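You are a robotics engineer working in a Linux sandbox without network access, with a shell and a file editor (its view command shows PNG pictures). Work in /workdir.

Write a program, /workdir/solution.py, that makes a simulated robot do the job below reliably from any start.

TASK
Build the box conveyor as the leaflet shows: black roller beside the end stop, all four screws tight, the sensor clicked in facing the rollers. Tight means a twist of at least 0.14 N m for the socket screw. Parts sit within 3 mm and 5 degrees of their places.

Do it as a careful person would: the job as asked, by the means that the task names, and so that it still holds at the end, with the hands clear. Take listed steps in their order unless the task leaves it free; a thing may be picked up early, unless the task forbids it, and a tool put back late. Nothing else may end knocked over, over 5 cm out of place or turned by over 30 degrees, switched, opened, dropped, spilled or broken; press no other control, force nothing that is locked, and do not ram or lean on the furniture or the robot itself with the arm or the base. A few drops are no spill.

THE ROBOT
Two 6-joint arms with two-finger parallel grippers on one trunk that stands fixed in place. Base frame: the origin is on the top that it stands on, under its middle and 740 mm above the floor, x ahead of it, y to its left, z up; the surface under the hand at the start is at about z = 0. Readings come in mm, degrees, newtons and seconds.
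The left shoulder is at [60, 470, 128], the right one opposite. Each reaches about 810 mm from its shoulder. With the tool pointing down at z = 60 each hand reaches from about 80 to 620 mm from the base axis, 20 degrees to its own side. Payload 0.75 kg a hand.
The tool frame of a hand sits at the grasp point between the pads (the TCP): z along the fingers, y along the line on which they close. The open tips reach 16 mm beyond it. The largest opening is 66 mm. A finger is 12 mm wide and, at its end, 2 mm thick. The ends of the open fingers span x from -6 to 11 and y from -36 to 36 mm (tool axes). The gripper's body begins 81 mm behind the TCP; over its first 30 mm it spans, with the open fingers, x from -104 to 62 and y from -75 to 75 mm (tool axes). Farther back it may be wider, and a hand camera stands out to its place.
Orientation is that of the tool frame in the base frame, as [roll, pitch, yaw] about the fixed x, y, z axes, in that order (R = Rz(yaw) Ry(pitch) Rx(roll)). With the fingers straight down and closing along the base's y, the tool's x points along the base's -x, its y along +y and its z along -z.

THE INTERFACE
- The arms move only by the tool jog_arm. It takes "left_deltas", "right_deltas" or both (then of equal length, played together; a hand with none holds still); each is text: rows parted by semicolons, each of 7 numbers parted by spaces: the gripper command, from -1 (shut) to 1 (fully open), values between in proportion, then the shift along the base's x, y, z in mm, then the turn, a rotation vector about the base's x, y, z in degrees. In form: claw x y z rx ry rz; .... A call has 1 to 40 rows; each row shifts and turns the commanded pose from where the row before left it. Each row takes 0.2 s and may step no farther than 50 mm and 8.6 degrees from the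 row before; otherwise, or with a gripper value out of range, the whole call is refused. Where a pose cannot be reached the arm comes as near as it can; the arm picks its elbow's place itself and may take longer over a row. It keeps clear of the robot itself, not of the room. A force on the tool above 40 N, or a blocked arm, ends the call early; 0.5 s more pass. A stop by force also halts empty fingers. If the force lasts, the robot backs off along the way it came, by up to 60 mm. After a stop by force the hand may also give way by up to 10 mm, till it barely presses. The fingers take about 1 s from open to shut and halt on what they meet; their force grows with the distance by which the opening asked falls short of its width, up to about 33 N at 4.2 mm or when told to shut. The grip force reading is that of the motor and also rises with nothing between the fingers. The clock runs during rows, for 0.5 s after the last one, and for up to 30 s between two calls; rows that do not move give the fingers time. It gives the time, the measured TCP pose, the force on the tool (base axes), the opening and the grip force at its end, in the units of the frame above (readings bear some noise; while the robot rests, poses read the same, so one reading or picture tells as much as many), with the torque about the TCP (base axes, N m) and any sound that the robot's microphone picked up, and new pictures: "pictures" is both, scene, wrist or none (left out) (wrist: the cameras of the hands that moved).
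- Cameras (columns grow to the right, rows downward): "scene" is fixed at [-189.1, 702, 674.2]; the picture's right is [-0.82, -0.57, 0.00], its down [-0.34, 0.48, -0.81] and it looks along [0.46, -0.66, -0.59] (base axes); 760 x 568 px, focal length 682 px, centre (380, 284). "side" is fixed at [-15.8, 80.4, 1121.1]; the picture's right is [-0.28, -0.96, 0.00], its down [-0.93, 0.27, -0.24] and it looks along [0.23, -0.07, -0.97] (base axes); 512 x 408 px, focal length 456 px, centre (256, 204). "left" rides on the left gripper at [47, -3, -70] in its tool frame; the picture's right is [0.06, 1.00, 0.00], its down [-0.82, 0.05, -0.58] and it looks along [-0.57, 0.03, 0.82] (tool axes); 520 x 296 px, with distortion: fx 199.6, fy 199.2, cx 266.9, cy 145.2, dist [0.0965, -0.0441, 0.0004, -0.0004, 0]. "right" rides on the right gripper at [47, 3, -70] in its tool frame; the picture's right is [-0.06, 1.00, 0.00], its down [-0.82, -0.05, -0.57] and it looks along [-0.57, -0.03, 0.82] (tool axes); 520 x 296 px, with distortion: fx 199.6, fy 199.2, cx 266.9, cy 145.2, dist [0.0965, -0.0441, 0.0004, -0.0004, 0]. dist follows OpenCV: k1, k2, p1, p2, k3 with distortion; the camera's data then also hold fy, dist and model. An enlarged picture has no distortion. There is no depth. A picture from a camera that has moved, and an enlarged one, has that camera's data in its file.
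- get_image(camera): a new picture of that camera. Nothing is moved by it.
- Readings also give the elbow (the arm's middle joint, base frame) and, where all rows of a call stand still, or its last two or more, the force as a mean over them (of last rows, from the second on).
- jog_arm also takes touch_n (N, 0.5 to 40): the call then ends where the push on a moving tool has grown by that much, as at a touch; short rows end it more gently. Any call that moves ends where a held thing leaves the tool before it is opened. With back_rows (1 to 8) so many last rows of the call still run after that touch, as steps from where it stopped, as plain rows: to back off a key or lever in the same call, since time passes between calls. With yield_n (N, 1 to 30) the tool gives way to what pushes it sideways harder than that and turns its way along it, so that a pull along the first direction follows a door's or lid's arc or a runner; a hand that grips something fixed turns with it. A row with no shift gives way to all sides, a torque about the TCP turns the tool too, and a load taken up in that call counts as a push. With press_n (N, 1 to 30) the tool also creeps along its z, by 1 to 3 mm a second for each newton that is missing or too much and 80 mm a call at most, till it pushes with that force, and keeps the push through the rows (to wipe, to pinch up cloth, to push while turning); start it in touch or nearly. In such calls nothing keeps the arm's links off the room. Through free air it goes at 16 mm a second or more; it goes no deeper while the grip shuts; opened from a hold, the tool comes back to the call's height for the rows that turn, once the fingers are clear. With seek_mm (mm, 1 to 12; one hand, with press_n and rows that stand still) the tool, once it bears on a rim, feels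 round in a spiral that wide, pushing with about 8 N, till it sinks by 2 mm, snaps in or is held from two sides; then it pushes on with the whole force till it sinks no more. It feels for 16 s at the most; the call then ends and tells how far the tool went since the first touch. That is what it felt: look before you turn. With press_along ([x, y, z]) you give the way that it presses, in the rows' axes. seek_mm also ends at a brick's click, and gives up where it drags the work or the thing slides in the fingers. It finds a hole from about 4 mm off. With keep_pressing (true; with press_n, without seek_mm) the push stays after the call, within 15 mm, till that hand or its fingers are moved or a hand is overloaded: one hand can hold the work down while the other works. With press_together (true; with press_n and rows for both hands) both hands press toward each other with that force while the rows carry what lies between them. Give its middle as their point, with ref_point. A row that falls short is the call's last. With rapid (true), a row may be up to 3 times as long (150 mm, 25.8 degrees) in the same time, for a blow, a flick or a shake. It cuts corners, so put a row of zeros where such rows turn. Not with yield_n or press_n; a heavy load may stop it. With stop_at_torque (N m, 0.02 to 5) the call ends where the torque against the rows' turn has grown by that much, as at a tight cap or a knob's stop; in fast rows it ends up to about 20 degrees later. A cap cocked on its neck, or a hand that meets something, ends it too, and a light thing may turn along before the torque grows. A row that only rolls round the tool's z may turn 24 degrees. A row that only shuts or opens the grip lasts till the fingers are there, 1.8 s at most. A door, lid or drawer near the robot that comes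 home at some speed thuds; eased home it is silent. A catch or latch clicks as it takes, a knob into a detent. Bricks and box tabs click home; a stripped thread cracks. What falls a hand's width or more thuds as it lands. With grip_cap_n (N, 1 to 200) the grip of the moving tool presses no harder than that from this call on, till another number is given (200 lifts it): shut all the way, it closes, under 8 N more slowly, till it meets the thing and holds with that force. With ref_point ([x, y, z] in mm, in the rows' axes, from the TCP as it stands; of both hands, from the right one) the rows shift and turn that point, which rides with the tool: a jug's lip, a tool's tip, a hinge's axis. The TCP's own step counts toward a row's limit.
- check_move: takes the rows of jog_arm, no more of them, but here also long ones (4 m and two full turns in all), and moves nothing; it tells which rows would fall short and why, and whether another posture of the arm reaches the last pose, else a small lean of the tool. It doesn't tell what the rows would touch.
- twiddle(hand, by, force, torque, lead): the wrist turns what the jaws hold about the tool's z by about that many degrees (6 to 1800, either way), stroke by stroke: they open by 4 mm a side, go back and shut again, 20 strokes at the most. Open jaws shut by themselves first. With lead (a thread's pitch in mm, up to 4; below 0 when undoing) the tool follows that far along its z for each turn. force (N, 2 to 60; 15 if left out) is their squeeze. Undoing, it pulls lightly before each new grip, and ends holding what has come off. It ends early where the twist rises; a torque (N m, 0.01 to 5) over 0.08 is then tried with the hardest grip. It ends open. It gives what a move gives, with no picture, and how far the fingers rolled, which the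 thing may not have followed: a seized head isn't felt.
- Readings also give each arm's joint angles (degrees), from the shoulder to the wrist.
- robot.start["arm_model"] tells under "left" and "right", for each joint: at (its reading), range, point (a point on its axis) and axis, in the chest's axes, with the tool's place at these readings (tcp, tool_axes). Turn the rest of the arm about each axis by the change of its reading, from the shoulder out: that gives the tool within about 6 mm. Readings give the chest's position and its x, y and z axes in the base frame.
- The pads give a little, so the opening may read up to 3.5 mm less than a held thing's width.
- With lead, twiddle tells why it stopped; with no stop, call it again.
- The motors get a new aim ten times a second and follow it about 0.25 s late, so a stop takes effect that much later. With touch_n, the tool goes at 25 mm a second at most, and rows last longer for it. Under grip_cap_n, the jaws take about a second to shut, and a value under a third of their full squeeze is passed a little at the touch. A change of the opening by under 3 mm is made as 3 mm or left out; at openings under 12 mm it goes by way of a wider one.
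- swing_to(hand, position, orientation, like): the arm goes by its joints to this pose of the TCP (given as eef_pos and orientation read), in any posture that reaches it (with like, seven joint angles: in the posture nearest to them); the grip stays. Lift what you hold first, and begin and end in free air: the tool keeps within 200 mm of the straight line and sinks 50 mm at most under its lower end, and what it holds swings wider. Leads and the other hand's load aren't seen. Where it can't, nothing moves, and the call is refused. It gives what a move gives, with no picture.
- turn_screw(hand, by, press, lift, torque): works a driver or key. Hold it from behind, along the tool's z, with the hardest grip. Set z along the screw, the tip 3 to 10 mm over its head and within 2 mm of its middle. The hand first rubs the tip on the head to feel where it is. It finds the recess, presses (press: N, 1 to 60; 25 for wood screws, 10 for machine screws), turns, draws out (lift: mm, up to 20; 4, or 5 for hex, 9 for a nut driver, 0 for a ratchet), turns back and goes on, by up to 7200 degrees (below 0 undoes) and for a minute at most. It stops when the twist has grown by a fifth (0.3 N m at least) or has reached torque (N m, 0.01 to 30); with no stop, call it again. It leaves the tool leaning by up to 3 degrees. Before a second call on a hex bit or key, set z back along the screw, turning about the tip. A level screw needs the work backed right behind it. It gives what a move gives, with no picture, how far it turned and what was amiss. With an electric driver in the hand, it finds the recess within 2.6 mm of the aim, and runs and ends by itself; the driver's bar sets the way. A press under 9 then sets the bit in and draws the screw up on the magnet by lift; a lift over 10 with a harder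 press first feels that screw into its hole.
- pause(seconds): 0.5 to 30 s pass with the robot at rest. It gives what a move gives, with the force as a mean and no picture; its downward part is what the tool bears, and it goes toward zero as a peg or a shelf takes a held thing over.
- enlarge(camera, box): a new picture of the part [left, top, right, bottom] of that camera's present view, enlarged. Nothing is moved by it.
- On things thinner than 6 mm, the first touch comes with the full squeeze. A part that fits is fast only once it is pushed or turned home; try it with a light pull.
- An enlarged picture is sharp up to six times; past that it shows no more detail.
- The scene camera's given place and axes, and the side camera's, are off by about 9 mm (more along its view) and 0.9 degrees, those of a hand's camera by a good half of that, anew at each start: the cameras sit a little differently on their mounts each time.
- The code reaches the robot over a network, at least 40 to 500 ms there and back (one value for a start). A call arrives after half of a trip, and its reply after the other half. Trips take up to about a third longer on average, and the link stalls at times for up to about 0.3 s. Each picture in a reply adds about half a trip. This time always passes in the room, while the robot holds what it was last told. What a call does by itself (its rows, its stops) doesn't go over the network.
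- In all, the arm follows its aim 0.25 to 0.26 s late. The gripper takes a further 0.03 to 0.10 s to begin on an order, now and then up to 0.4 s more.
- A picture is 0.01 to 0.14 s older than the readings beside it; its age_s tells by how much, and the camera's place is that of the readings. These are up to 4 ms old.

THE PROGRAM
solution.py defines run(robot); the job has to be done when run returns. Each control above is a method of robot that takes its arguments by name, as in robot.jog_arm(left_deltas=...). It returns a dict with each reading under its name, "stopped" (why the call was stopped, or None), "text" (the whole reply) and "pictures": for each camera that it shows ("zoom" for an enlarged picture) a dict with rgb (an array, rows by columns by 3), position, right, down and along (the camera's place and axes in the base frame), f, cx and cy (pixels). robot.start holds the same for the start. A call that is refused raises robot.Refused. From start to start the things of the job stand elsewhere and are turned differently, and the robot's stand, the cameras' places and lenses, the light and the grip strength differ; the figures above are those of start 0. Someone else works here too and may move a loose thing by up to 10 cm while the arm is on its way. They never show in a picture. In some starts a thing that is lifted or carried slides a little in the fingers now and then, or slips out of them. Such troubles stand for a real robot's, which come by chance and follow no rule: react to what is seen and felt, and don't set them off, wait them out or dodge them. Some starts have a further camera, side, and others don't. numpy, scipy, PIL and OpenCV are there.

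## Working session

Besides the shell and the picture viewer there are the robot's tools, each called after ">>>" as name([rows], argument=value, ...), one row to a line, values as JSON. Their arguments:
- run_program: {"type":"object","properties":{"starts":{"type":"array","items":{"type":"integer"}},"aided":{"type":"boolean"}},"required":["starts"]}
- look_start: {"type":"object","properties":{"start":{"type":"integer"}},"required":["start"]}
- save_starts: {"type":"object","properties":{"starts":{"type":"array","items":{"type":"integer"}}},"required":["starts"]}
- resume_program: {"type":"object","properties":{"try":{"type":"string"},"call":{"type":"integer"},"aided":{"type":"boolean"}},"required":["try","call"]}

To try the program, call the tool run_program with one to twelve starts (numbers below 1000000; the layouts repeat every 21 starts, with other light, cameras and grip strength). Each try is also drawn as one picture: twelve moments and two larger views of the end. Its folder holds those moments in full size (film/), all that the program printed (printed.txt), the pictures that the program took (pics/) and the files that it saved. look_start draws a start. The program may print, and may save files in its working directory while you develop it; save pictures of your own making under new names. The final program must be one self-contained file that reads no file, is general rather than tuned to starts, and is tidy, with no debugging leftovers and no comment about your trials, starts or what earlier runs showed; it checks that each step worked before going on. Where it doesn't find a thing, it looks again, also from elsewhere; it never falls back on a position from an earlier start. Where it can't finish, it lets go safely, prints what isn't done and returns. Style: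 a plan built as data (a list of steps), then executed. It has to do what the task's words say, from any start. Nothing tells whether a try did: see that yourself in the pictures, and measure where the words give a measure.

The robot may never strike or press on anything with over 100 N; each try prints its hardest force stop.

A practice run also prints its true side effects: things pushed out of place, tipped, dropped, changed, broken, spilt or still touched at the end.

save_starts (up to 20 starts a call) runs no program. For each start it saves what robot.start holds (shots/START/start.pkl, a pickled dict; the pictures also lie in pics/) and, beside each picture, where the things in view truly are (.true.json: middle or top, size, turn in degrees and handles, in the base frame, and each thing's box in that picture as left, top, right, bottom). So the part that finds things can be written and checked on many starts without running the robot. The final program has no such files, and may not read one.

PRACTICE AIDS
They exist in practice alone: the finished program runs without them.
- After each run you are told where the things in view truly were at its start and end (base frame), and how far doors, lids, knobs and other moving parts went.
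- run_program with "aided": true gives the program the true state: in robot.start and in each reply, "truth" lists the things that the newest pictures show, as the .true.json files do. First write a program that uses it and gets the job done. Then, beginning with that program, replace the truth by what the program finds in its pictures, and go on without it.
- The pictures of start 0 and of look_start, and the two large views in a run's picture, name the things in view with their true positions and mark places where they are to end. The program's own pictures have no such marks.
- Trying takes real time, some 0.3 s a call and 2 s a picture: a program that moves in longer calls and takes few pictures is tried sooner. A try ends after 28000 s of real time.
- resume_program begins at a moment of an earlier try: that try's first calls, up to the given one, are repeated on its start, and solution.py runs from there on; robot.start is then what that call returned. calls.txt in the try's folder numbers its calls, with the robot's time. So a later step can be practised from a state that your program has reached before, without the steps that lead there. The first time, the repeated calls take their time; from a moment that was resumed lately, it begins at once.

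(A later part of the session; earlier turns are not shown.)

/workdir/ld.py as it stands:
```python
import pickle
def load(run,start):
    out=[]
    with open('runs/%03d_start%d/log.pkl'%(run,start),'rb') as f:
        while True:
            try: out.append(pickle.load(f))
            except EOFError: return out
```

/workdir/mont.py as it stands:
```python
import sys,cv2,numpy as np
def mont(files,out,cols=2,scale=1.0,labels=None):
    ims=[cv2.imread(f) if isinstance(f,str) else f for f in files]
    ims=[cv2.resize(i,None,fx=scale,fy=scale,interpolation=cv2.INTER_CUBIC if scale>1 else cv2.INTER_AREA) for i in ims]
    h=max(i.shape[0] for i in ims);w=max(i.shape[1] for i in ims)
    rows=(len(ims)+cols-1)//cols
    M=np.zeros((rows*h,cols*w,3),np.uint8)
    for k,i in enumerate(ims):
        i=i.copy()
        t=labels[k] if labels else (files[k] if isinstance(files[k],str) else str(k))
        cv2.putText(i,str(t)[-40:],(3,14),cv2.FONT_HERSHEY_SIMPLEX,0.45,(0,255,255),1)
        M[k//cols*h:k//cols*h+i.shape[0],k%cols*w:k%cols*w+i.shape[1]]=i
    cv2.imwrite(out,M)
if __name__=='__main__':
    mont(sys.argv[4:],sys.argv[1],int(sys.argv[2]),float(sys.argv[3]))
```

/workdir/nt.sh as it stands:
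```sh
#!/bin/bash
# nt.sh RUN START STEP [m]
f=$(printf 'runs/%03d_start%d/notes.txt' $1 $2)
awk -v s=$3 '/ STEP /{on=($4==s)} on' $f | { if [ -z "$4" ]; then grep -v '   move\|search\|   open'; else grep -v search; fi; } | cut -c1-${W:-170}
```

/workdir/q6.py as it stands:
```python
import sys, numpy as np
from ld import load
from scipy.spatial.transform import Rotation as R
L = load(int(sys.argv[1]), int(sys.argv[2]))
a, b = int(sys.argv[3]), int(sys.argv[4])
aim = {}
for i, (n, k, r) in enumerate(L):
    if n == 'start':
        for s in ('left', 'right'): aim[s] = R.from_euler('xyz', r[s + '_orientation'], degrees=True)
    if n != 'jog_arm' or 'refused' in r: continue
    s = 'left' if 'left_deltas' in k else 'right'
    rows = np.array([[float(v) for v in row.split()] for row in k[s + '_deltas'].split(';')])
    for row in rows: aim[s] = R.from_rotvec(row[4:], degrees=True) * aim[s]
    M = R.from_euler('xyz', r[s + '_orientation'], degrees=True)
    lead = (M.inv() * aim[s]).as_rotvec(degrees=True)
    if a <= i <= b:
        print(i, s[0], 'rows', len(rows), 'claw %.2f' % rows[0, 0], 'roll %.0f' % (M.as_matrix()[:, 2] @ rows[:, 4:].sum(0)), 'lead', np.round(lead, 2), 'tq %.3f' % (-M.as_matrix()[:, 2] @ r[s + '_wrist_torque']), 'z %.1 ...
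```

View /workdir/runs/022_start10/film.png

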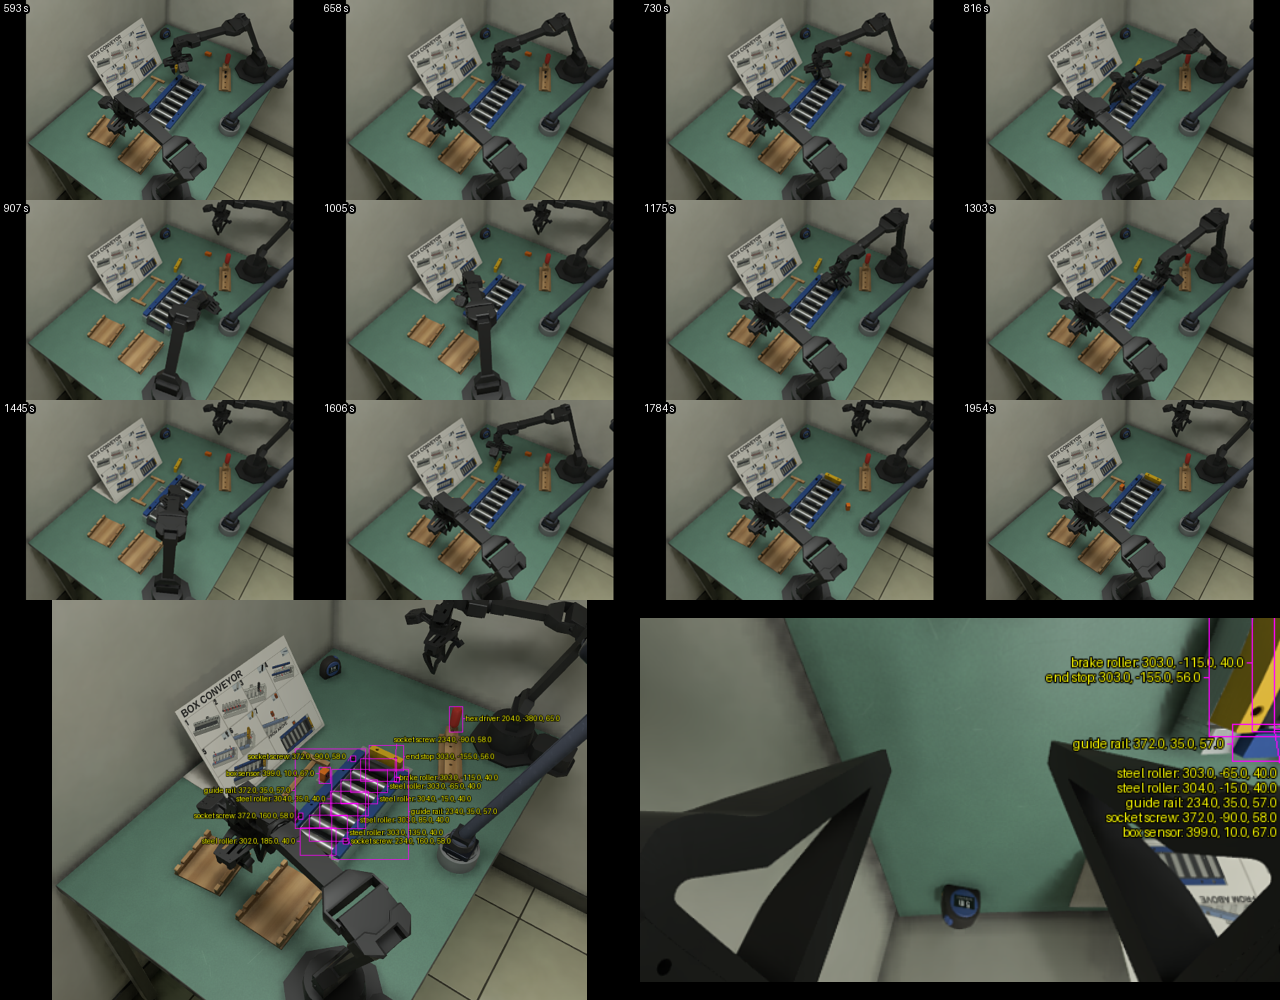

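```bash
cd /workdir; for s in 17 18 19 20; do W=200 ./nt.sh 22 10 $s; done; W=600 ./nt.sh 22 10 21 m
```

```text
0 0s STEP 17 set screw 4
4 1327s   confirm True screw 282.6 -177.9 6.1 err -1.4 -0.9 1.1 fits scr:0.70/154/0.9
4 1327s !! set screw 4: no hand can get hold of the screw
5 1330s  plan right screw 282.6 -177.9 6.1 cost 18 tilt 42 hold -4 0 21 0 140 0 open 21 spot False
9 1338s   confirm True screw 283.6 -177.1 5.9 err -0.4 -0.1 0.9 fits scr:0.80/108/1.0
12 1341s   confirm True screw 283.7 -177.0 5.9 err -0.3 0.0 0.9 fits scr:0.78/118/1.0
21 1361s   measure True seat 0.3 -2.7 22.3 ends -0.7 -0.2 -0.0 hold -12.8 0.1 34.2 0.1 135.9 -0.2 err -1.2 3.0 -10.7 S 233.6 160.3 q 50 50 23 47 136 0.82/68 fra:0.83/220/1.0
24 1368s   measure True seat 0.6 -2.0 19.9 ends -0.1 0.0 -0.0 hold -13.1 0.0 34.7 -0.2 135.3 0.2 err -1.5 3.8 -12.1 S 233.6 160.3 q 49 55 30 42 129 0.79/65 fra:0.77/241/1.0
31 1375s   measure False seat -0.2 -0.4 -4.0 ends 0.1 0.0 -0.0 hold -13.1 0.0 34.7 -0.2 135.3 0.2 err -1.8 2.6 -10.0 S 233.6 160.3 q 50 58 34 38 124 0.86/41 fra:0.76/290/1.0
36 1380s    home 0.87 81 -0.2 -0.5 -0.0 0.1 -0.0 -0.0 score 26 -32
36 1380s STEP 18 tighten screw 4
41 1393s   gauge screw 5.11 truth [234.0, 160.0, 63.0, 0] fits fra:0.79/291/1.0 scr:0.43/89/1.0 scr:0.83/92/1.0 scr:0.83/92/1.0 scr:0.83/92/1.0
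48 1402s   gauge screw 4.96 truth [234.0, 160.0, 63.0, 0] fits fra:0.78/273/1.0 scr:0.42/97/1.0 scr:0.83/101/1.0 scr:0.82/101/1.0 scr:0.82/100/1.0
56 1415s   stroke 5.96 z 4.00 3.00 -0.04 0.07
61 1422s   gauge screw 3.85 truth [234.0, 160.0, 62.0, 0] fits fra:0.77/278/1.0 scr:0.42/96/1.0 scr:0.84/98/1.0 scr:0.84/98/1.0 scr:0.84/98/1.0
68 1435s   stroke 4.85 z 4.10 3.00 -0.03 0.01
73 1442s   gauge screw 2.74 truth [234.0, 160.0, 61.0, 0] fits fra:0.76/287/1.0 scr:0.41/95/1.0 scr:0.84/97/1.0 scr:0.84/97/1.0 scr:0.73/98/1.0
81 1455s   stroke 3.74 z 2.30 1.50 -0.00 -0.05
86 1462s   gauge screw 2.47 truth [234.0, 160.0, 60.0, 0] fits fra:0.74/281/1.0 scr:0.83/98/1.0 scr:0.83/98/1.0 scr:0.82/98/1.0 scr:0.47/99/1.0
94 1476s   stroke 3.47 z 2.00 1.20 -0.01 -0.05
99 1482s   gauge screw 1.60 truth [234.0, 160.0, 59.0, 0] fits fra:0.74/290/1.0 scr:0.83/97/1.0 scr:0.83/97/1.0 scr:0.83/97/1.0 scr:0.42/99/1.0
107 1495s   stroke 2.60 z 1.10 0.10 -0.02 0.04
112 1502s   gauge screw 0.41 truth [234.0, 160.0, 58.0, 0] fits fra:0.75/292/1.0 scr:0.83/96/1.0 scr:0.83/96/1.0 scr:0.83/96/1.0 scr:0.47/101/1.0
119 1512s   stroke 1.80 z 0.80 0.70 0.04 0.16 0.19
137 1537s   stroke -2.00 z 0.20 0.40 0.25 0.13 0.06 0.02 0.07 0.12 0.16 0.20 0.19
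142 1541s   gauge screw 0.38 truth [234.0, 160.0, 58.0, 0] fits fra:0.76/291/1.0 scr:0.83/98/1.0 scr:0.83/98/1.0 scr:0.83/98/1.0 scr:0.45/103/1.0
157 1563s   stroke -2.00 z 0.10 0.60 0.26 0.21 0.15 0.09 0.04 0.07 0.11 0.18 0.21
162 1567s   gauge screw 0.23 truth [234.0, 160.0, 58.0, 0] fits fra:0.76/290/1.0 scr:0.84/96/1.0 scr:0.84/96/1.0 scr:0.45/98/1.0 scr:0.47/101/1.0
177 1589s   stroke 1.20 z 0.10 0.60 0.23 0.24 0.18 0.16 0.11 0.09 0.20 0.17 0.17
182 1593s   gauge screw 0.30 truth [234.0, 160.0, 58.0, 0] fits fra:0.75/285/1.0 scr:0.84/98/1.0 scr:0.84/98/1.0 scr:0.45/100/1.0 scr:0.48/103/1.0
182 1593s STEP 19 seat the end stop
182 1593s  plan right end stop 454.1 -239.5 16.0 cost 2 tilt 0 hold 2 0 16 -0 -180 -0 open 35 spot False
187 1606s   confirm True end stop 453.6 -239.9 16.3 err -1.4 0.1 0.3 fits end:0.88/256/0.7
190 1608s   confirm True end stop 453.7 -239.9 16.4 err -1.3 0.1 0.4 fits end:0.88/276/0.7
198 1621s   measure True seat -0.1 -2.3 38.8 ends -0.0 -0.0 -0.5 hold 2.1 -0.2 14.2 -0.2 -179.5 0.1 err -1.0 0.3 0.8 S 302.3 -154.9 q 23 87 -4 70 53 0.87/387 fra:0.80/57/1.0
202 1624s   measure True seat 0.4 0.6 20.0 ends 0.0 -0.0 0.7 hold 0.9 -0.1 14.8 0.1 179.4 0.4 err -1.1 0.7 -1.1 S 302.4 -154.8 q 25 89 -4 67 53 0.79/390 fra:0.81/30/1.0
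210 1632s   measure True seat -0.2 0.3 -0.7 ends 0.1 -0.0 0.3 hold 1.0 0.2 14.5 -0.1 179.2 0.7 err -0.3 0.3 -0.7 S 302.4 -154.8 q 26 91 -3 63 52 0.84/353 fra:0.81/63/1.0
215 1637s    home 0.87 270 -0.2 0.2 -0.5 -0.0 0.2 -0.1 score 88 -13 15 46
215 1637s STEP 20 set the sensor
215 1637s  plan right sensor 353.2 -444.0 10.7 cost 56 tilt 2 hold 2 -0 11 -77 77 -64 open 39 spot 340 -397 12
219 1648s   confirm True sensor 353.1 -443.5 11.3 err -1.9 0.5 0.3 fits sen:0.87/257/0.9
222 1652s   confirm True sensor 352.8 -443.7 11.8 err -2.2 0.3 0.8 fits sen:0.84/277/1.0
229 1661s   measure False tool 352.9 -445.5 67.7 hold 1.5 0.1 10.0 -76.1 76.2 -64.8 err -2.1 -0.2 0.7 S 400.4 10.2 q 7 116 -4 54 10 0.79/183 fra:0.00/0/1.0
232 1666s   measure False tool 339.5 -397.6 65.4 hold 1.2 0.4 9.4 -77.1 77.0 -64.2 err -1.5 -0.6 2.0 S 400.4 10.2 q 8 116 -6 56 90 0.85/183 fra:0.00/0/1.0
239 1678s   confirm True sensor 340.9 -396.4 11.3 err -2.1 -0.4 0.3 fits sen:0.85/262/0.8
239 1678s  plan right sensor 340.9 -396.4 11.3 cost 5 tilt 41 hold 1 -0 11 -104 -104 38 open 39 spot 146 -51 20
243 1692s   confirm True sensor 341.8 -396.2 11.6 err -1.2 -0.2 0.6 fits sen:0.86/257/0.9
246 1696s   confirm True sensor 341.6 -396.4 11.7 err -1.4 -0.4 0.7 fits sen:0.85/276/1.0
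253 1705s   measure False tool 336.9 -389.3 63.6 hold 1.9 0.3 9.7 -103.1 -103.6 40.6 err -1.1 -0.8 0.4 S 400.4 10.1 q 18 114 -42 71 -46 0.87/95 fra:0.00/0/1.0
256 1713s   measure True tool 141.4 -56.4 77.2 hold 5.6 0.3 16.3 -96.1 -96.8 46.4 err -0.2 0.7 -4.7 S 400.2 10.2 q 21 109 -62 42 99 0.80/193 fra:0.69/249/1.0
263 1726s   confirm False sensor 146.1 -51.3 20.0 err -2.9 -1.3 0.0 fits sen:0.57/222/0.0
263 1726s !! set the sensor: the sensor is not where it was
269 1740s  plan right sensor 147.2 -51.4 20.0 cost 2 tilt 30 hold -5 -0 20 110 110 30 open 39 spot False
274 1755s   confirm True sensor 147.7 -51.9 29.2 err -1.3 -1.9 9.2 fits sen:0.70/267/0.8
274 1755s  plan right sensor 147.7 -51.9 29.2 cost 3 tilt 37 hold -5 -0 20 110 110 30 open 39 spot False
278 1760s   confirm False sensor 147.7 -51.9 29.2 err -1.3 -1.9 9.2 fits sen:0.42/220/0.9
278 1760s !! set the sensor: the sensor is not where it was
284 1777s  plan left sensor 147.4 -49.8 20.0 cost 1 tilt 20 hold -3 -0 21 116 116 21 open 39 spot False
289 1790s   confirm False sensor 147.4 -49.8 20.0 err -1.6 0.2 0.0 fits sen:0.57/156/1.0
289 1790s !! set the sensor: the sensor is not where it was
296 1813s  plan left sensor 147.1 -51.1 20.0 cost 1 tilt 20 hold -3 -0 21 116 116 21 open 39 spot False
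301 1826s   confirm True sensor 149.3 -51.9 19.2 err 0.3 -1.9 -0.8 fits sen:0.66/189/1.0
304 1830s   confirm True sensor 149.2 -51.1 19.2 err 0.2 -1.1 -0.8 fits sen:0.74/182/1.0
313 1850s   measure True seat -3.4 2.1 38.3 ends 0.1 -0.2 -0.0 hold -0.5 -0.2 15.8 116.7 117.7 19.3 err 1.3 0.8 4.5 S 400.2 10.4 q 50 44 18 77 119 0.81/155 fra:0.84/464/1.0
316 1852s   measure True seat 0.2 0.9 16.4 ends 0.0 -0.0 -0.0 hold 0.2 0.3 14.5 116.7 117.7 19.2 err 1.1 1.2 4.5 S 400.2 10.4 q 51 46 18 74 118 0.84/137 fra:0.83/430/1.0
325 1868s   measure True seat -0.2 0.3 7.3 ends -0.2 0.2 -0.0 hold -0.6 0.3 14.2 116.3 116.3 20.0 err 0.5 0.6 4.4 S 400.2 10.4 q 51 48 18 72 117 0.86/90 fra:0.83/433/1.0
330 1874s    home 0.69 153 -0.1 -0.5 0.6 0.0 0.0 0.2 score 21 39
334 1879s    home 0.75 151 -0.1 -0.0 2.1 1.2 -0.1 0.0 score 31 36
339 1893s    home 0.74 196 -1.0 0.4 1.5 0.6 0.4 -0.6 score 38 -22
339 1893s STEP 21 click the sensor in
340 1896s    open l 30 gap 30.0
341 1901s    move r tool 298.1 -409.6 224.8 miss -1.9 0.3 -0.2 F 12 3 4 
342 1907s    move l tool 399.0 14.1 127.9 miss -0.6 2.9 -1.8 F -14 18 -4 
344 1907s   gauge sensor 4.92 truth [399.0, 10.0, 67.0, 0] fits fra:0.71/788/1.0 sen:0.73/190/0.8 sen:0.73/190/0.8 sen:0.60/188/0.8 sen:0.53/230/0.9
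345 1910s    open l 0 gap 0.0
346 1912s    move l tool 400.4 11.7 105.8 miss 0.2 1.3 -1.2 F 21 -29 3 
347 1915s t: 1914.8
left_eef_pos: [402.1, 10.6, 103.1]
left_orientation: [-178.1, -0.7, -91.1]
left_ft_force: [13.8, -19.0, 13.9]
left_mean force: [17.39, -22.96, 10.36]
left_wrist_torque: [0.42, 0.29, -0.01]
left_finger_gap: 0.0
left_grip_force: 24.8
left_joint angles: [53.7, 49.9, 0.0, 34.9, -1.1, 93.4, 142.4]
left_elbow: [219.1, 253.9, 276.0]
right_eef_pos: [302.4, -413.5, 224.9]
right_orientation: [-176.8, 0.8, -178.7]
right_ft_force: [6.5, 1.9, 0.2]
right_mean force: [5.6, 1.79, 0.07]
right_wrist_torque: [0.06, -0.08, 0.05]
right_finger_gap: 65.9
right_grip_force: 0.0
right_joint angles: [15.7, -20.8, 0.0, 111.8, -3.3, 89.1, 14.5]
right_elbow: [11.0, -484.1, 430.1]
left joints allow a turn about the tool's z of: [310.0, -30.0]
chest position: [0.2, -0.2, 128.1]
chest axes: [[1.0, 0.0, 0.0001], [0.0, 1.0, 0.0], [-0.0001, 0.0, 1.0]]
348 1918s t: 1917.6
left_eef_pos: [403.5, 9.2, 103.7]
left_orientation: [-176.8, -2.4, -91.2]
left_ft_force: [7.6, -10.2, 26.1]
left_mean force: [9.87, -12.67, 21.93]
left_wrist_torque: [0.43, 0.44, 0.01]
left_finger_gap: 0.0
left_grip_force: 24.3
left_joint angles: [53.7, 47.6, 0.0, 39.2, -1.1, 89.3, 142.4]
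left_elbow: [215.1, 259.1, 286.0]
right_eef_pos: [302.4, -413.5, 225.1]
right_orientation: [-176.8, 0.8, -178.7]
right_ft_force: [3.8, 1.9, 0.2]
right_mean force: [5.42, 1.48, -0.13]
right_wrist_torque: [0.08, -0.1, 0.01]
right_finger_gap: 65.9
right_grip_force: 0.1
right_joint angles: [15.7, -20.9, 0.0, 111.8, -3.3, 89.1, 14.5]
right_elbow: [11.0, -484.1, 430.1]
left joints allow a turn about the tool's z of: [310.0, -30.0]
chest position: [0.2, -0.2, 128.1]
chest axes: [[1.0, 0.0, 0.0003], [0.0, 1.0, 0.0], [-0.0003, 0.0, 1.0]]
349 1920s t: 1920.5
left_eef_pos: [405.8, 6.8, 103.3]
left_orientation: [-175.7, -3.8, -91.3]
left_ft_force: [7.5, -7.3, 36.2]
left_mean force: [8.24, -10.4, 33.76]
left_wrist_torque: [0.51, 0.52, -0.03]
left_finger_gap: 0.0
left_grip_force: 24.9
left_joint angles: [53.6, 46.6, 0.0, 41.2, -1.1, 86.5, 142.4]
left_elbow: [213.9, 261.1, 291.2]
right_eef_pos: [302.2, -413.6, 225.2]
right_orientation: [-176.8, 0.8, -178.7]
right_ft_force: [5.6, 1.5, -0.6]
right_mean force: [4.71, 1.5, -0.12]
right_wrist_torque: [0.08, -0.02, 0.05]
right_finger_gap: 65.9
right_grip_force: 0.2
right_joint angles: [15.7, -20.9, 0.0, 111.9, -3.3, 89.1, 14.5]
right_elbow: [9.9, -484.1, 430.1]
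left joints allow a turn about the tool's z of: [310.0, -30.0]
chest position: [0.2, -0.2, 128.1]
chest axes: [[1.0, 0.0, 0.0004], [0.0, 1.0, 0.0], [-0.0004, 0.0, 1.0]]
350 1922s !! click the sensor in: the left arm was stopped: stopped in row 2 (left hand): the force on the tool passed its limit at 40 N (the readings are from after the stop); the commanded pose is now the measured one
351 1924s    open l 26 gap 25.9
352 1925s    move l tool 393.7 23.9 129.7 miss -0.8 0.6 -4.7 F 18 -23 2 
353 1927s    open l 30 gap 30.0
354 1930s    move l tool 398.6 12.6 129.4 miss -0.8 1.3 -0.3 F -2 4 3 
356 1930s   gauge sensor 2.77 truth [399.0, 10.0, 67.0, 0] fits fra:0.71/796/1.0 sen:0.62/183/0.9 sen:0.62/185/0.9 sen:0.61/187/0.8 sen:0.47/229/0.9
357 1932s    open l 0 gap 0.0
358 1934s    move l tool 399.9 9.2 104.8 miss -0.3 -1.2 -0.1 F 22 -28 2 
359 1937s t: 1936.7
left_eef_pos: [401.7, 8.2, 102.8]
left_orientation: [-177.8, -1.5, -91.0]
left_ft_force: [15.9, -20.2, 14.8]
left_mean force: [17.08, -23.33, 10.55]
left_wrist_torque: [0.42, 0.27, 0.06]
left_finger_gap: 0.0
left_grip_force: 24.7
left_joint angles: [53.8, 49.5, 0.0, 35.8, -0.8, 92.2, 142.7]
left_elbow: [217.9, 254.9, 278.0]
right_eef_pos: [302.5, -413.5, 225.6]
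right_orientation: [-176.9, 0.8, -178.8]
right_ft_force: [-1.4, 0.1, -0.3]
right_mean force: [-1.63, -0.28, -0.68]
right_wrist_torque: [-0.08, -0.08, -0.01]
right_finger_gap: 65.9
right_grip_force: 0.0
right_joint angles: [15.7, -20.9, 0.0, 111.7, -3.2, 89.2, 14.5]
right_elbow: [11.0, -484.0, 429.9]
left joints allow a turn about the tool's z of: [310.0, -30.0]
chest position: [0.2, -0.2, 128.1]
chest axes: [[1.0, 0.0, 0.0001], [0.0, 1.0, 0.0], [-0.0001, 0.0, 1.0]]
stops so far: 1, the hardest at 40 N
360 1940s t: 1939.5
left_eef_pos: [402.7, 6.7, 103.5]
left_orientation: [-176.7, -3.0, -91.1]
left_ft_force: [6.5, -10.3, 25.9]
left_mean force: [9.61, -13.54, 22.01]
left_wrist_torque: [0.51, 0.41, 0.02]
left_finger_gap: 0.0
left_grip_force: 24.8
left_joint angles: [53.8, 47.3, 0.0, 39.8, -0.8, 88.4, 142.7]
left_elbow: [213.9, 259.0, 287.9]
right_eef_pos: [302.4, -413.6, 225.6]
right_orientation: [-176.9, 0.8, -178.8]
right_ft_force: [0.0, 0.8, -0.2]
right_mean force: [-0.47, 0.27, -0.23]
right_wrist_torque: [0.01, -0.18, -0.01]
right_finger_gap: 65.9
right_grip_force: 0.1
right_joint angles: [15.7, -20.9, 0.0, 111.7, -3.2, 89.2, 14.5]
right_elbow: [11.0, -484.0, 429.9]
left joints allow a turn about the tool's z of: [310.0, -30.0]
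chest position: [0.2, -0.2, 128.1]
chest axes: [[1.0, 0.0, 0.0003], [0.0, 1.0, 0.0], [-0.0003, 0.0, 1.0]]
stops so far: 1, the hardest at 40 N
361 1942s t: 1941.9
left_eef_pos: [404.8, 4.3, 103.8]
left_orientation: [-175.7, -4.2, -91.2]
left_ft_force: [-10.2, 12.5, -4.3]
left_mean force: [7.64, -10.04, 32.29]
left_wrist_torque: [-0.31, -0.21, 0.03]
left_finger_gap: 0.0
left_grip_force: 0.2
left_joint angles: [53.8, 46.5, 0.0, 41.4, -0.8, 86.1, 142.7]
left_elbow: [212.9, 261.0, 291.0]
right_eef_pos: [302.4, -413.6, 225.6]
right_orientation: [-176.9, 0.7, -178.8]
right_ft_force: [-1.0, 0.6, -0.1]
right_mean force: [-0.03, 0.55, -0.22]
right_wrist_torque: [-0.01, -0.18, 0.0]
right_finger_gap: 65.9
right_grip_force: 0.1
right_joint angles: [15.7, -20.9, 0.0, 111.7, -3.2, 89.2, 14.5]
right_elbow: [11.0, -484.0, 429.9]
left joints allow a turn about the tool's z of: [310.0, -30.0]
chest position: [0.2, -0.2, 128.1]
chest axes: [[1.0, 0.0, 0.0], [0.0, 1.0, 0.0], [0.0, 0.0, 1.0]]
stops so far: 2, the hardest at 40 N
stopped in row 8 (left hand): the force on the tool passed its limit at 40 N (the readings are from after the stop); the commanded pose is now the measured one
362 1944s    move l tool 400.2 10.6 118.9 miss 0.0 0.1 -6.3 F -12 15 -2 
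363 1946s    open l 30 gap 30.0
365 1946s   gauge sensor 3.80 truth [399.0, 10.0, 67.0, 0] fits fra:0.70/780/1.0 sen:0.62/193/0.9 sen:0.63/193/0.9 sen:0.63/195/0.8 sen:0.39/210/0.9
```

```bash
cd /workdir; cat > sy.py <<'E'
import sys, numpy as np
from ld import load
L = load(int(sys.argv[1]), int(sys.argv[2])); last = {}
for i, (n, k, r) in enumerate(L):
    if r.get('sound'): print(i, 'SOUND', r['sound'])
    for t in r.get('truth') or []:
        if t['name'] in sys.argv[3:] and 'centre' in t and t['centre'][2] > 50:
            key = (round(t['centre'][0] / 30), round(t['centre'][1] / 30)); v = (t['centre'], t['yaw'], t['tilt'])
            if last.get(key) != v: print(i, t['name'], *v)
            last[key] = v
E
python3 sy.py 22 10 "socket screw" "box sensor"; python3 q6.py 22 10 100 182 | cut -c1-120; python3 - <<'E'
from ld import load
import cv2, numpy as np
L=load(22,10)
def im(i):
    p=list(L[i][2]['pictures'].values())[0]; a=cv2.imdecode(p['rgb'],1)[:,:,::-1]
    return cv2.resize(a,(520,int(520*a.shape[0]/a.shape[1])))[:380]
from mont import mont
ims=[im(i) for i in (21,24,263,274,289,304,316,325,330,334,339,365)]
H=380
ims=[np.pad(a,((0,H-a.shape[0]),(0,0),(0,0))) for a in ims]
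cv2.imwrite('o.png',np.vstack([np.hstack(ims[k:k+3]) for k in range(0,12,3)]))
E
```

```text
0 socket screw [372.0, -90.0, 58.0] -169.0 0
0 socket screw [234.0, -90.0, 58.0] -54.0 0
0 socket screw [372.0, 160.0, 58.0] -175.0 0
18 socket screw [274.0, 96.0, 133.0] -15.0 24
19 socket screw [232.0, 157.0, 97.0] -51.0 0
20 socket screw [232.0, 157.0, 96.0] -51.0 0
22 socket screw [234.0, 156.0, 95.0] -50.0 4
23 socket screw [233.0, 156.0, 95.0] -50.0 4
25 socket screw [236.0, 156.0, 93.0] -50.0 5
26 socket screw [236.0, 157.0, 93.0] -50.0 5
27 socket screw [236.0, 157.0, 92.0] -50.0 5
28 socket screw [235.0, 156.0, 80.0] -50.0 5
29 socket screw [235.0, 157.0, 71.0] -50.0 8
30 socket screw [235.0, 158.0, 70.0] -50.0 10
31 socket screw [235.0, 158.0, 69.0] -50.0 10
32 socket screw [234.0, 160.0, 63.0] -49.0 0
55 socket screw [234.0, 160.0, 63.0] 166.0 0
56 socket screw [234.0, 160.0, 62.0] 21.0 0
57 socket screw [234.0, 160.0, 62.0] 19.0 0
66 socket screw [234.0, 160.0, 62.0] 22.0 0
67 socket screw [234.0, 160.0, 62.0] -123.0 0
68 socket screw [234.0, 160.0, 61.0] 92.0 0
79 socket screw [234.0, 160.0, 61.0] 95.0 0
80 socket screw [234.0, 160.0, 61.0] -48.0 0
81 socket screw [234.0, 160.0, 60.0] 168.0 0
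92 socket screw [234.0, 160.0, 60.0] 169.0 0
93 socket screw [234.0, 160.0, 60.0] 24.0 0
94 socket screw [234.0, 160.0, 59.0] -121.0 0
105 socket screw [234.0, 160.0, 59.0] -118.0 0
106 socket screw [234.0, 160.0, 59.0] 97.0 0
107 socket screw [234.0, 160.0, 58.0] -48.0 0
117 socket screw [234.0, 160.0, 58.0] -56.0 0
118 socket screw [234.0, 160.0, 58.0] -57.0 0
119 socket screw [234.0, 160.0, 58.0] -58.0 0
120 socket screw [234.0, 160.0, 58.0] -59.0 0
131 socket screw [234.0, 160.0, 58.0] -60.0 0
137 socket screw [234.0, 160.0, 58.0] -61.0 0
151 socket screw [234.0, 160.0, 58.0] -62.0 0
170 socket screw [234.0, 160.0, 58.0] -63.0 0
227 box sensor [354.0, -445.0, 56.0] -94.0 82
228 box sensor [354.0, -445.0, 57.0] -94.0 82
230 box sensor [341.0, -396.0, 54.0] -163.0 81
251 box sensor [340.0, -397.0, 56.0] -162.0 82
252 box sensor [340.0, -397.0, 57.0] -162.0 82
253 box sensor [340.0, -396.0, 57.0] -162.0 82
254 box sensor [147.0, -53.0, 67.0] 127.0 1
255 box sensor [147.0, -53.0, 66.0] 128.0 1
309 box sensor [151.0, -51.0, 66.0] 129.0 3
310 box sensor [392.0, 9.0, 145.0] -85.0 4
311 box sensor [401.0, 12.0, 100.0] -91.0 1
312 box sensor [401.0, 13.0, 98.0] -91.0 1
314 box sensor [400.0, 9.0, 76.0] -90.0 2
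318 box sensor [398.0, 10.0, 77.0] -90.0 2
319 box sensor [399.0, 9.0, 76.0] -90.0 3
320 box sensor [400.0, 8.0, 76.0] -90.0 3
322 box sensor [400.0, 10.0, 68.0] -90.0 2
323 box sensor [400.0, 10.0, 67.0] -90.0 2
326 box sensor [399.0, 10.0, 67.0] -90.0 0
347 box sensor [400.0, 9.0, 67.0] -90.0 4
348 box sensor [400.0, 8.0, 68.0] -90.0 7
349 box sensor [401.0, 8.0, 68.0] -90.0 9
350 box sensor [401.0, 9.0, 68.0] -90.0 8
351 box sensor [399.0, 10.0, 67.0] -90.0 0
352 box sensor [399.0, 10.0, 67.0] -91.0 0
359 box sensor [400.0, 9.0, 67.0] -90.0 4
360 box sensor [400.0, 8.0, 68.0] -90.0 7
361 box sensor [400.0, 9.0, 68.0] -90.0 7
362 box sensor [399.0, 10.0, 67.0] -91.0 0
100 l rows 2 claw -0.36 roll -0 lead [-0.08  0.79  0.05] tq 0.012 z 88.2 gap 21.5 F [ 0. -1.  7.] q7 140.0
101 l rows 2 claw -0.36 roll 0 lead [1.22 2.37 0.19] tq -0.013 z 88.1 gap 21.5 F [  7. -11.  -5.] q7 140.2
102 l rows 1 claw -0.36 roll 1 lead [1.5  2.81 0.22] tq 0.041 z 88.7 gap 21.5 F [  6. -12.  -3.] q7 139.8
103 l rows 3 claw -0.36 roll -1 lead [-0.02  1.02 -0.14] tq -0.033 z 82.1 gap 21.5 F [-0.  1.  5.] q7 140.1
104 l rows 1 claw -0.36 roll 0 lead [0.89 2.07 0.14] tq 0.003 z 81.4 gap 21.5 F [-1.  2. -4.] q7 140.2
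105 l rows 1 claw -1.00 roll 0 lead [1.09 2.07 0.04] tq 0.012 z 81.4 gap 11.8 F [-2.  2.  0.] q7 140.2
106 l rows 8 claw -1.00 roll 145 lead [-0.42 -0.79  0.24] tq -0.017 z 80.8 gap 11.8 F [  2. -10.   1.] q7 -4.6
107 l rows 8 claw -1.00 roll 145 lead [-0.75  2.22  0.54] tq 0.044 z 80.4 gap 11.8 F [-6.  3. -3.] q7 -149.6
108 l rows 1 claw -0.36 roll 0 lead [-0.74  2.22  0.04] tq 0.041 z 80.4 gap 20.7 F [ 1. -2. -0.] q7 -150.0
109 l rows 3 claw -0.36 roll -0 lead [-1.25  3.04 -0.12] tq 0.014 z 95.8 gap 20.7 F [  0.  -2. -10.] q7 -150.4
110 l rows 15 claw -0.36 roll -290 lead [ 1.13  2.4  -0.62] tq 0.027 z 98.8 gap 20.7 F [-0.  2. -6.] q7 139.4
113 l rows 2 claw -0.36 roll 0 lead [-0.02  0.96  0.17] tq -0.027 z 87.9 gap 20.7 F [ 1. -1.  6.] q7 140.0
114 l rows 2 claw -0.36 roll 0 lead [0.44 0.93 0.14] tq 0.061 z 81.1 gap 20.7 F [ 0. -1.  6.] q7 139.7
115 l rows 1 claw -0.36 roll 0 lead [0.92 1.95 0.22] tq 0.048 z 81.0 gap 20.7 F [-1.  3. -2.] q7 139.7
116 l rows 1 claw -1.00 roll 0 lead [0.92 1.95 0.12] tq 0.045 z 81.1 gap 11.8 F [-2.  1.  0.] q7 139.8
117 l rows 2 claw -1.00 roll 24 lead [1.25 1.39 0.72] tq 0.041 z 81.1 gap 12.2 F [ 2. -3.  0.] q7 116.4
118 l rows 2 claw -1.00 roll 24 lead [1.45 0.8  0.73] tq 0.161 z 81.0 gap 11.5 F [ 0. -2. -0.] q7 92.5
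119 l rows 2 claw -1.00 roll 24 lead [1.28 0.28 0.93] tq 0.190 z 81.0 gap 12.2 F [ 4. -8.  3.] q7 68.6
120 l rows 1 claw -0.36 roll 0 lead [1.27 0.38 0.33] tq 0.071 z 81.0 gap 21.1 F [ 5. -8.  1.] q7 68.1
121 l rows 3 claw -0.36 roll -0 lead [ 2.3  -0.25 -0.01] tq 0.090 z 95.1 gap 21.1 F [ 0. -1. -9.] q7 67.8
122 l rows 4 claw -0.36 roll -72 lead [ 1.37  2.39 -0.52] tq 0.014 z 97.7 gap 21.1 F [ 1. -2. -7.] q7 139.1
123 l rows 2 claw -0.36 roll -0 lead [-0.24  0.91 -0.36] tq 0.011 z 85.3 gap 21.1 F [ 0. -1.  7.] q7 139.5
124 l rows 1 claw -0.36 roll 0 lead [-0.22  1.05  0.15] tq -0.010 z 83.4 gap 21.1 F [1. 2. 6.] q7 140.0
125 l rows 2 claw -0.36 roll 0 lead [ 1.7   2.93 -0.28] tq -0.044 z 84.9 gap 21.1 F [ 1. -4. -6.] q7 139.2
126 l rows 3 claw -0.36 roll 0 lead [-0.1   0.64 -0.26] tq -0.003 z 80.4 gap 21.5 F [ 2. -2. 18.] q7 139.5
127 l rows 1 claw -0.36 roll 0 lead [0.6  1.66 0.12] tq -0.042 z 80.5 gap 21.1 F [ 3. -5. -0.] q7 139.5
128 l rows 1 claw -1.00 roll 0 lead [0.5  1.76 0.12] tq 0.035 z 80.5 gap 11.8 F [ 1. -1. -1.] q7 139.6
129 l rows 3 claw -1.00 roll 8 lead [0.62 1.65 1.12] tq 0.246 z 80.4 gap 11.8 F [ 1. -2.  0.] q7 132.5
130 l rows 3 claw -1.00 roll 8 lead [0.8  1.61 0.82] tq 0.133 z 80.6 gap 12.2 F [ 1. -3.  0.] q7 124.1
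131 l rows 3 claw -1.00 roll 8 lead [0.85 1.58 0.52] tq 0.060 z 80.7 gap 12.2 F [ 3. -3.  0.] q7 115.8
132 l rows 3 claw -1.00 roll 8 lead [0.76 1.36 0.22] tq 0.020 z 80.6 gap 11.8 F [ 6. -7. -1.] q7 107.5
133 l rows 3 claw -1.00 roll 8 lead [0.65 1.16 0.43] tq 0.069 z 80.5 gap 11.5 F [ 6. -6. -1.] q7 99.7
134 l rows 3 claw -1.00 roll 8 lead [0.52 1.08 0.83] tq 0.119 z 80.6 gap 11.5 F [ 4. -4. -0.] q7 92.0
135 l rows 3 claw -1.00 roll 8 lead [0.37 1.02 1.13] tq 0.160 z 80.9 gap 11.5 F [ 8. -8. -0.] q7 84.5
136 l rows 3 claw -1.00 roll 8 lead [0.28 0.97 0.93] tq 0.197 z 80.8 gap 11.8 F [  9. -12.  -0.] q7 76.2
137 l rows 3 claw -1.00 roll 8 lead [0.18 0.66 1.23] tq 0.191 z 80.7 gap 11.8 F [  8. -15.  -0.] q7 68.4
138 l rows 1 claw -0.36 roll 0 lead [0.46 0.55 0.24] tq 0.060 z 80.8 gap 20.7 F [ 6. -9. -0.] q7 67.5
139 l rows 3 claw -0.36 roll -0 lead [ 2.3  -0.19 -0.03] tq 0.071 z 94.8 gap 21.1 F [ 2. -1. -9.] q7 67.4
140 l rows 4 claw -0.36 roll -72 lead [ 1.37  2.54 -0.43] tq 0.062 z 97.6 gap 21.1 F [ 2. -3. -7.] q7 138.9
143 l rows 2 claw -0.36 roll -1 lead [-0.39  0.99 -0.2 ] tq -0.069 z 84.1 gap 21.1 F [ 2. -0.  7.] q7 139.9
144 l rows 2 claw -0.36 roll 0 lead [-0.16  1.42  0.05] tq 0.031 z 83.2 gap 21.1 F [-7. 10. -2.] q7 140.0
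145 l rows 2 claw -0.36 roll -0 lead [ 1.37  2.98 -0.36] tq -0.083 z 84.1 gap 21.1 F [ 2. -3. -7.] q7 139.3
146 l rows 3 claw -0.36 roll -0 lead [-0.25  1.02 -0.51] tq -0.119 z 80.3 gap 21.1 F [ 2. -0. 15.] q7 139.5
147 l rows 1 claw -0.36 roll 1 lead [0.64 1.87 0.12] tq 0.029 z 80.4 gap 21.1 F [-3.  4. -3.] q7 139.5
148 l rows 1 claw -1.00 roll 0 lead [ 0.54  1.87 -0.08] tq 0.071 z 80.4 gap 11.5 F [ 3. -4. -1.] q7 139.3
149 l rows 3 claw -1.00 roll 8 lead [0.69 1.88 1.02] tq 0.260 z 80.5 gap 11.8 F [ 3. -5. -1.] q7 132.5
150 l rows 3 claw -1.00 roll 8 lead [0.8  1.66 0.92] tq 0.211 z 80.5 gap 12.2 F [ 1. -1.  0.] q7 124.2
151 l rows 3 claw -1.00 roll 8 lead [0.89 1.63 0.52] tq 0.147 z 80.6 gap 12.2 F [-1.  4. -0.] q7 115.9
152 l rows 3 claw -1.00 roll 8 lead [0.94 1.32 0.52] tq 0.087 z 80.6 gap 11.8 F [ 1. -0.  0.] q7 107.7
153 l rows 3 claw -1.00 roll 8 lead [0.97 1.22 0.43] tq 0.042 z 80.6 gap 11.8 F [ 2. -1. -1.] q7 99.6
154 l rows 3 claw -1.00 roll 8 lead [0.87 0.93 0.73] tq 0.072 z 80.9 gap 11.5 F [ 4. -5.  0.] q7 91.8
155 l rows 3 claw -1.00 roll 8 lead [0.84 0.75 0.43] tq 0.113 z 80.9 gap 11.5 F [ 5. -6. -0.] q7 83.5
156 l rows 3 claw -1.00 roll 8 lead [0.69 0.6  0.83] tq 0.183 z 80.9 gap 11.8 F [  7. -10.   1.] q7 76.0
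157 l rows 3 claw -1.00 roll 8 lead [0.63 0.57 1.13] tq 0.212 z 80.9 gap 11.8 F [  7. -12.   2.] q7 68.2
158 l rows 1 claw -0.36 roll 0 lead [ 0.7   0.46 -0.17] tq 0.051 z 80.4 gap 20.7 F [ 6. -8.  1.] q7 67.0
159 l rows 3 claw -0.36 roll 0 lead [ 2.32 -0.4   0.02] tq 0.036 z 95.6 gap 21.1 F [ 1. -2. -9.] q7 66.9
160 l rows 4 claw -0.36 roll -72 lead [ 1.21  2.43 -0.99] tq -0.051 z 98.3 gap 21.1 F [ 2. -4. -5.] q7 138.1
163 l rows 2 claw -0.36 roll -1 lead [-0.18  0.92 -0.44] tq -0.067 z 86.7 gap 21.1 F [ 0. -1.  7.] q7 139.2
164 l rows 2 claw -0.36 roll -0 lead [ 1.33  2.47 -0.29] tq -0.035 z 87.8 gap 21.1 F [ 2. -2. -9.] q7 139.6
165 l rows 2 claw -0.36 roll 0 lead [ 0.09  0.74 -0.21] tq 0.032 z 88.9 gap 21.1 F [-1.  1.  4.] q7 139.7
166 l rows 3 claw -0.36 roll 0 lead [ 0.11  0.77 -0.1 ] tq 0.073 z 80.7 gap 21.1 F [ 0. -1.  7.] q7 139.7
167 l rows 1 claw -0.36 roll -0 lead [ 0.66  1.64 -0.14] tq 0.097 z 80.3 gap 21.1 F [-3.  4. -3.] q7 139.7
168 l rows 1 claw -1.00 roll 0 lead [ 0.66  1.64 -0.14] tq -0.008 z 80.4 gap 11.5 F [ 3. -6.  3.] q7 139.6
169 l rows 3 claw -1.00 roll 8 lead [0.76 1.57 0.76] tq 0.227 z 80.5 gap 11.8 F [-5.  7. -0.] q7 132.5
170 l rows 3 claw -1.00 roll 8 lead [0.84 1.49 0.86] tq 0.244 z 80.5 gap 11.8 F [-1.  2. -0.] q7 124.6
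171 l rows 3 claw -1.00 roll 8 lead [0.88 1.51 0.36] tq 0.177 z 80.6 gap 12.2 F [-2.  5. -1.] q7 116.2
172 l rows 3 claw -1.00 roll 8 lead [0.91 1.34 0.37] tq 0.162 z 80.5 gap 11.8 F [-0.  3. -0.] q7 108.1
173 l rows 3 claw -1.00 roll 8 lead [0.92 1.29 0.47] tq 0.112 z 80.7 gap 11.8 F [ 4.  1. -0.] q7 100.2
174 l rows 3 claw -1.00 roll 8 lead [0.8  0.94 0.27] tq 0.092 z 80.7 gap 11.5 F [ 5. -7.  0.] q7 91.9
175 l rows 3 claw -1.00 roll 8 lead [0.67 0.82 0.67] tq 0.201 z 80.8 gap 11.5 F [ 5. -6. -1.] q7 84.4
176 l rows 3 claw -1.00 roll 8 lead [0.52 0.82 0.57] tq 0.173 z 80.7 gap 11.8 F [  7. -12.   3.] q7 76.4
177 l rows 3 claw -1.00 roll 8 lead [0.46 0.64 0.97] tq 0.170 z 80.9 gap 11.8 F [ 2. -4.  0.] q7 68.8
178 l rows 1 claw -0.36 roll 0 lead [ 0.94  0.44 -0.33] tq 0.089 z 81.0 gap 20.7 F [ 0. -0. -3.] q7 67.5
179 l rows 3 claw -0.36 roll -0 lead [ 2.07 -0.25 -0.45] tq 0.038 z 94.8 gap 20.7 F [  2.  -3. -11.] q7 67.3
180 l rows 4 claw -0.36 roll -72 lead [ 1.12  2.58 -0.97] tq 0.017 z 96.9 gap 20.7 F [ 1. -0. -7.] q7 139.0
```

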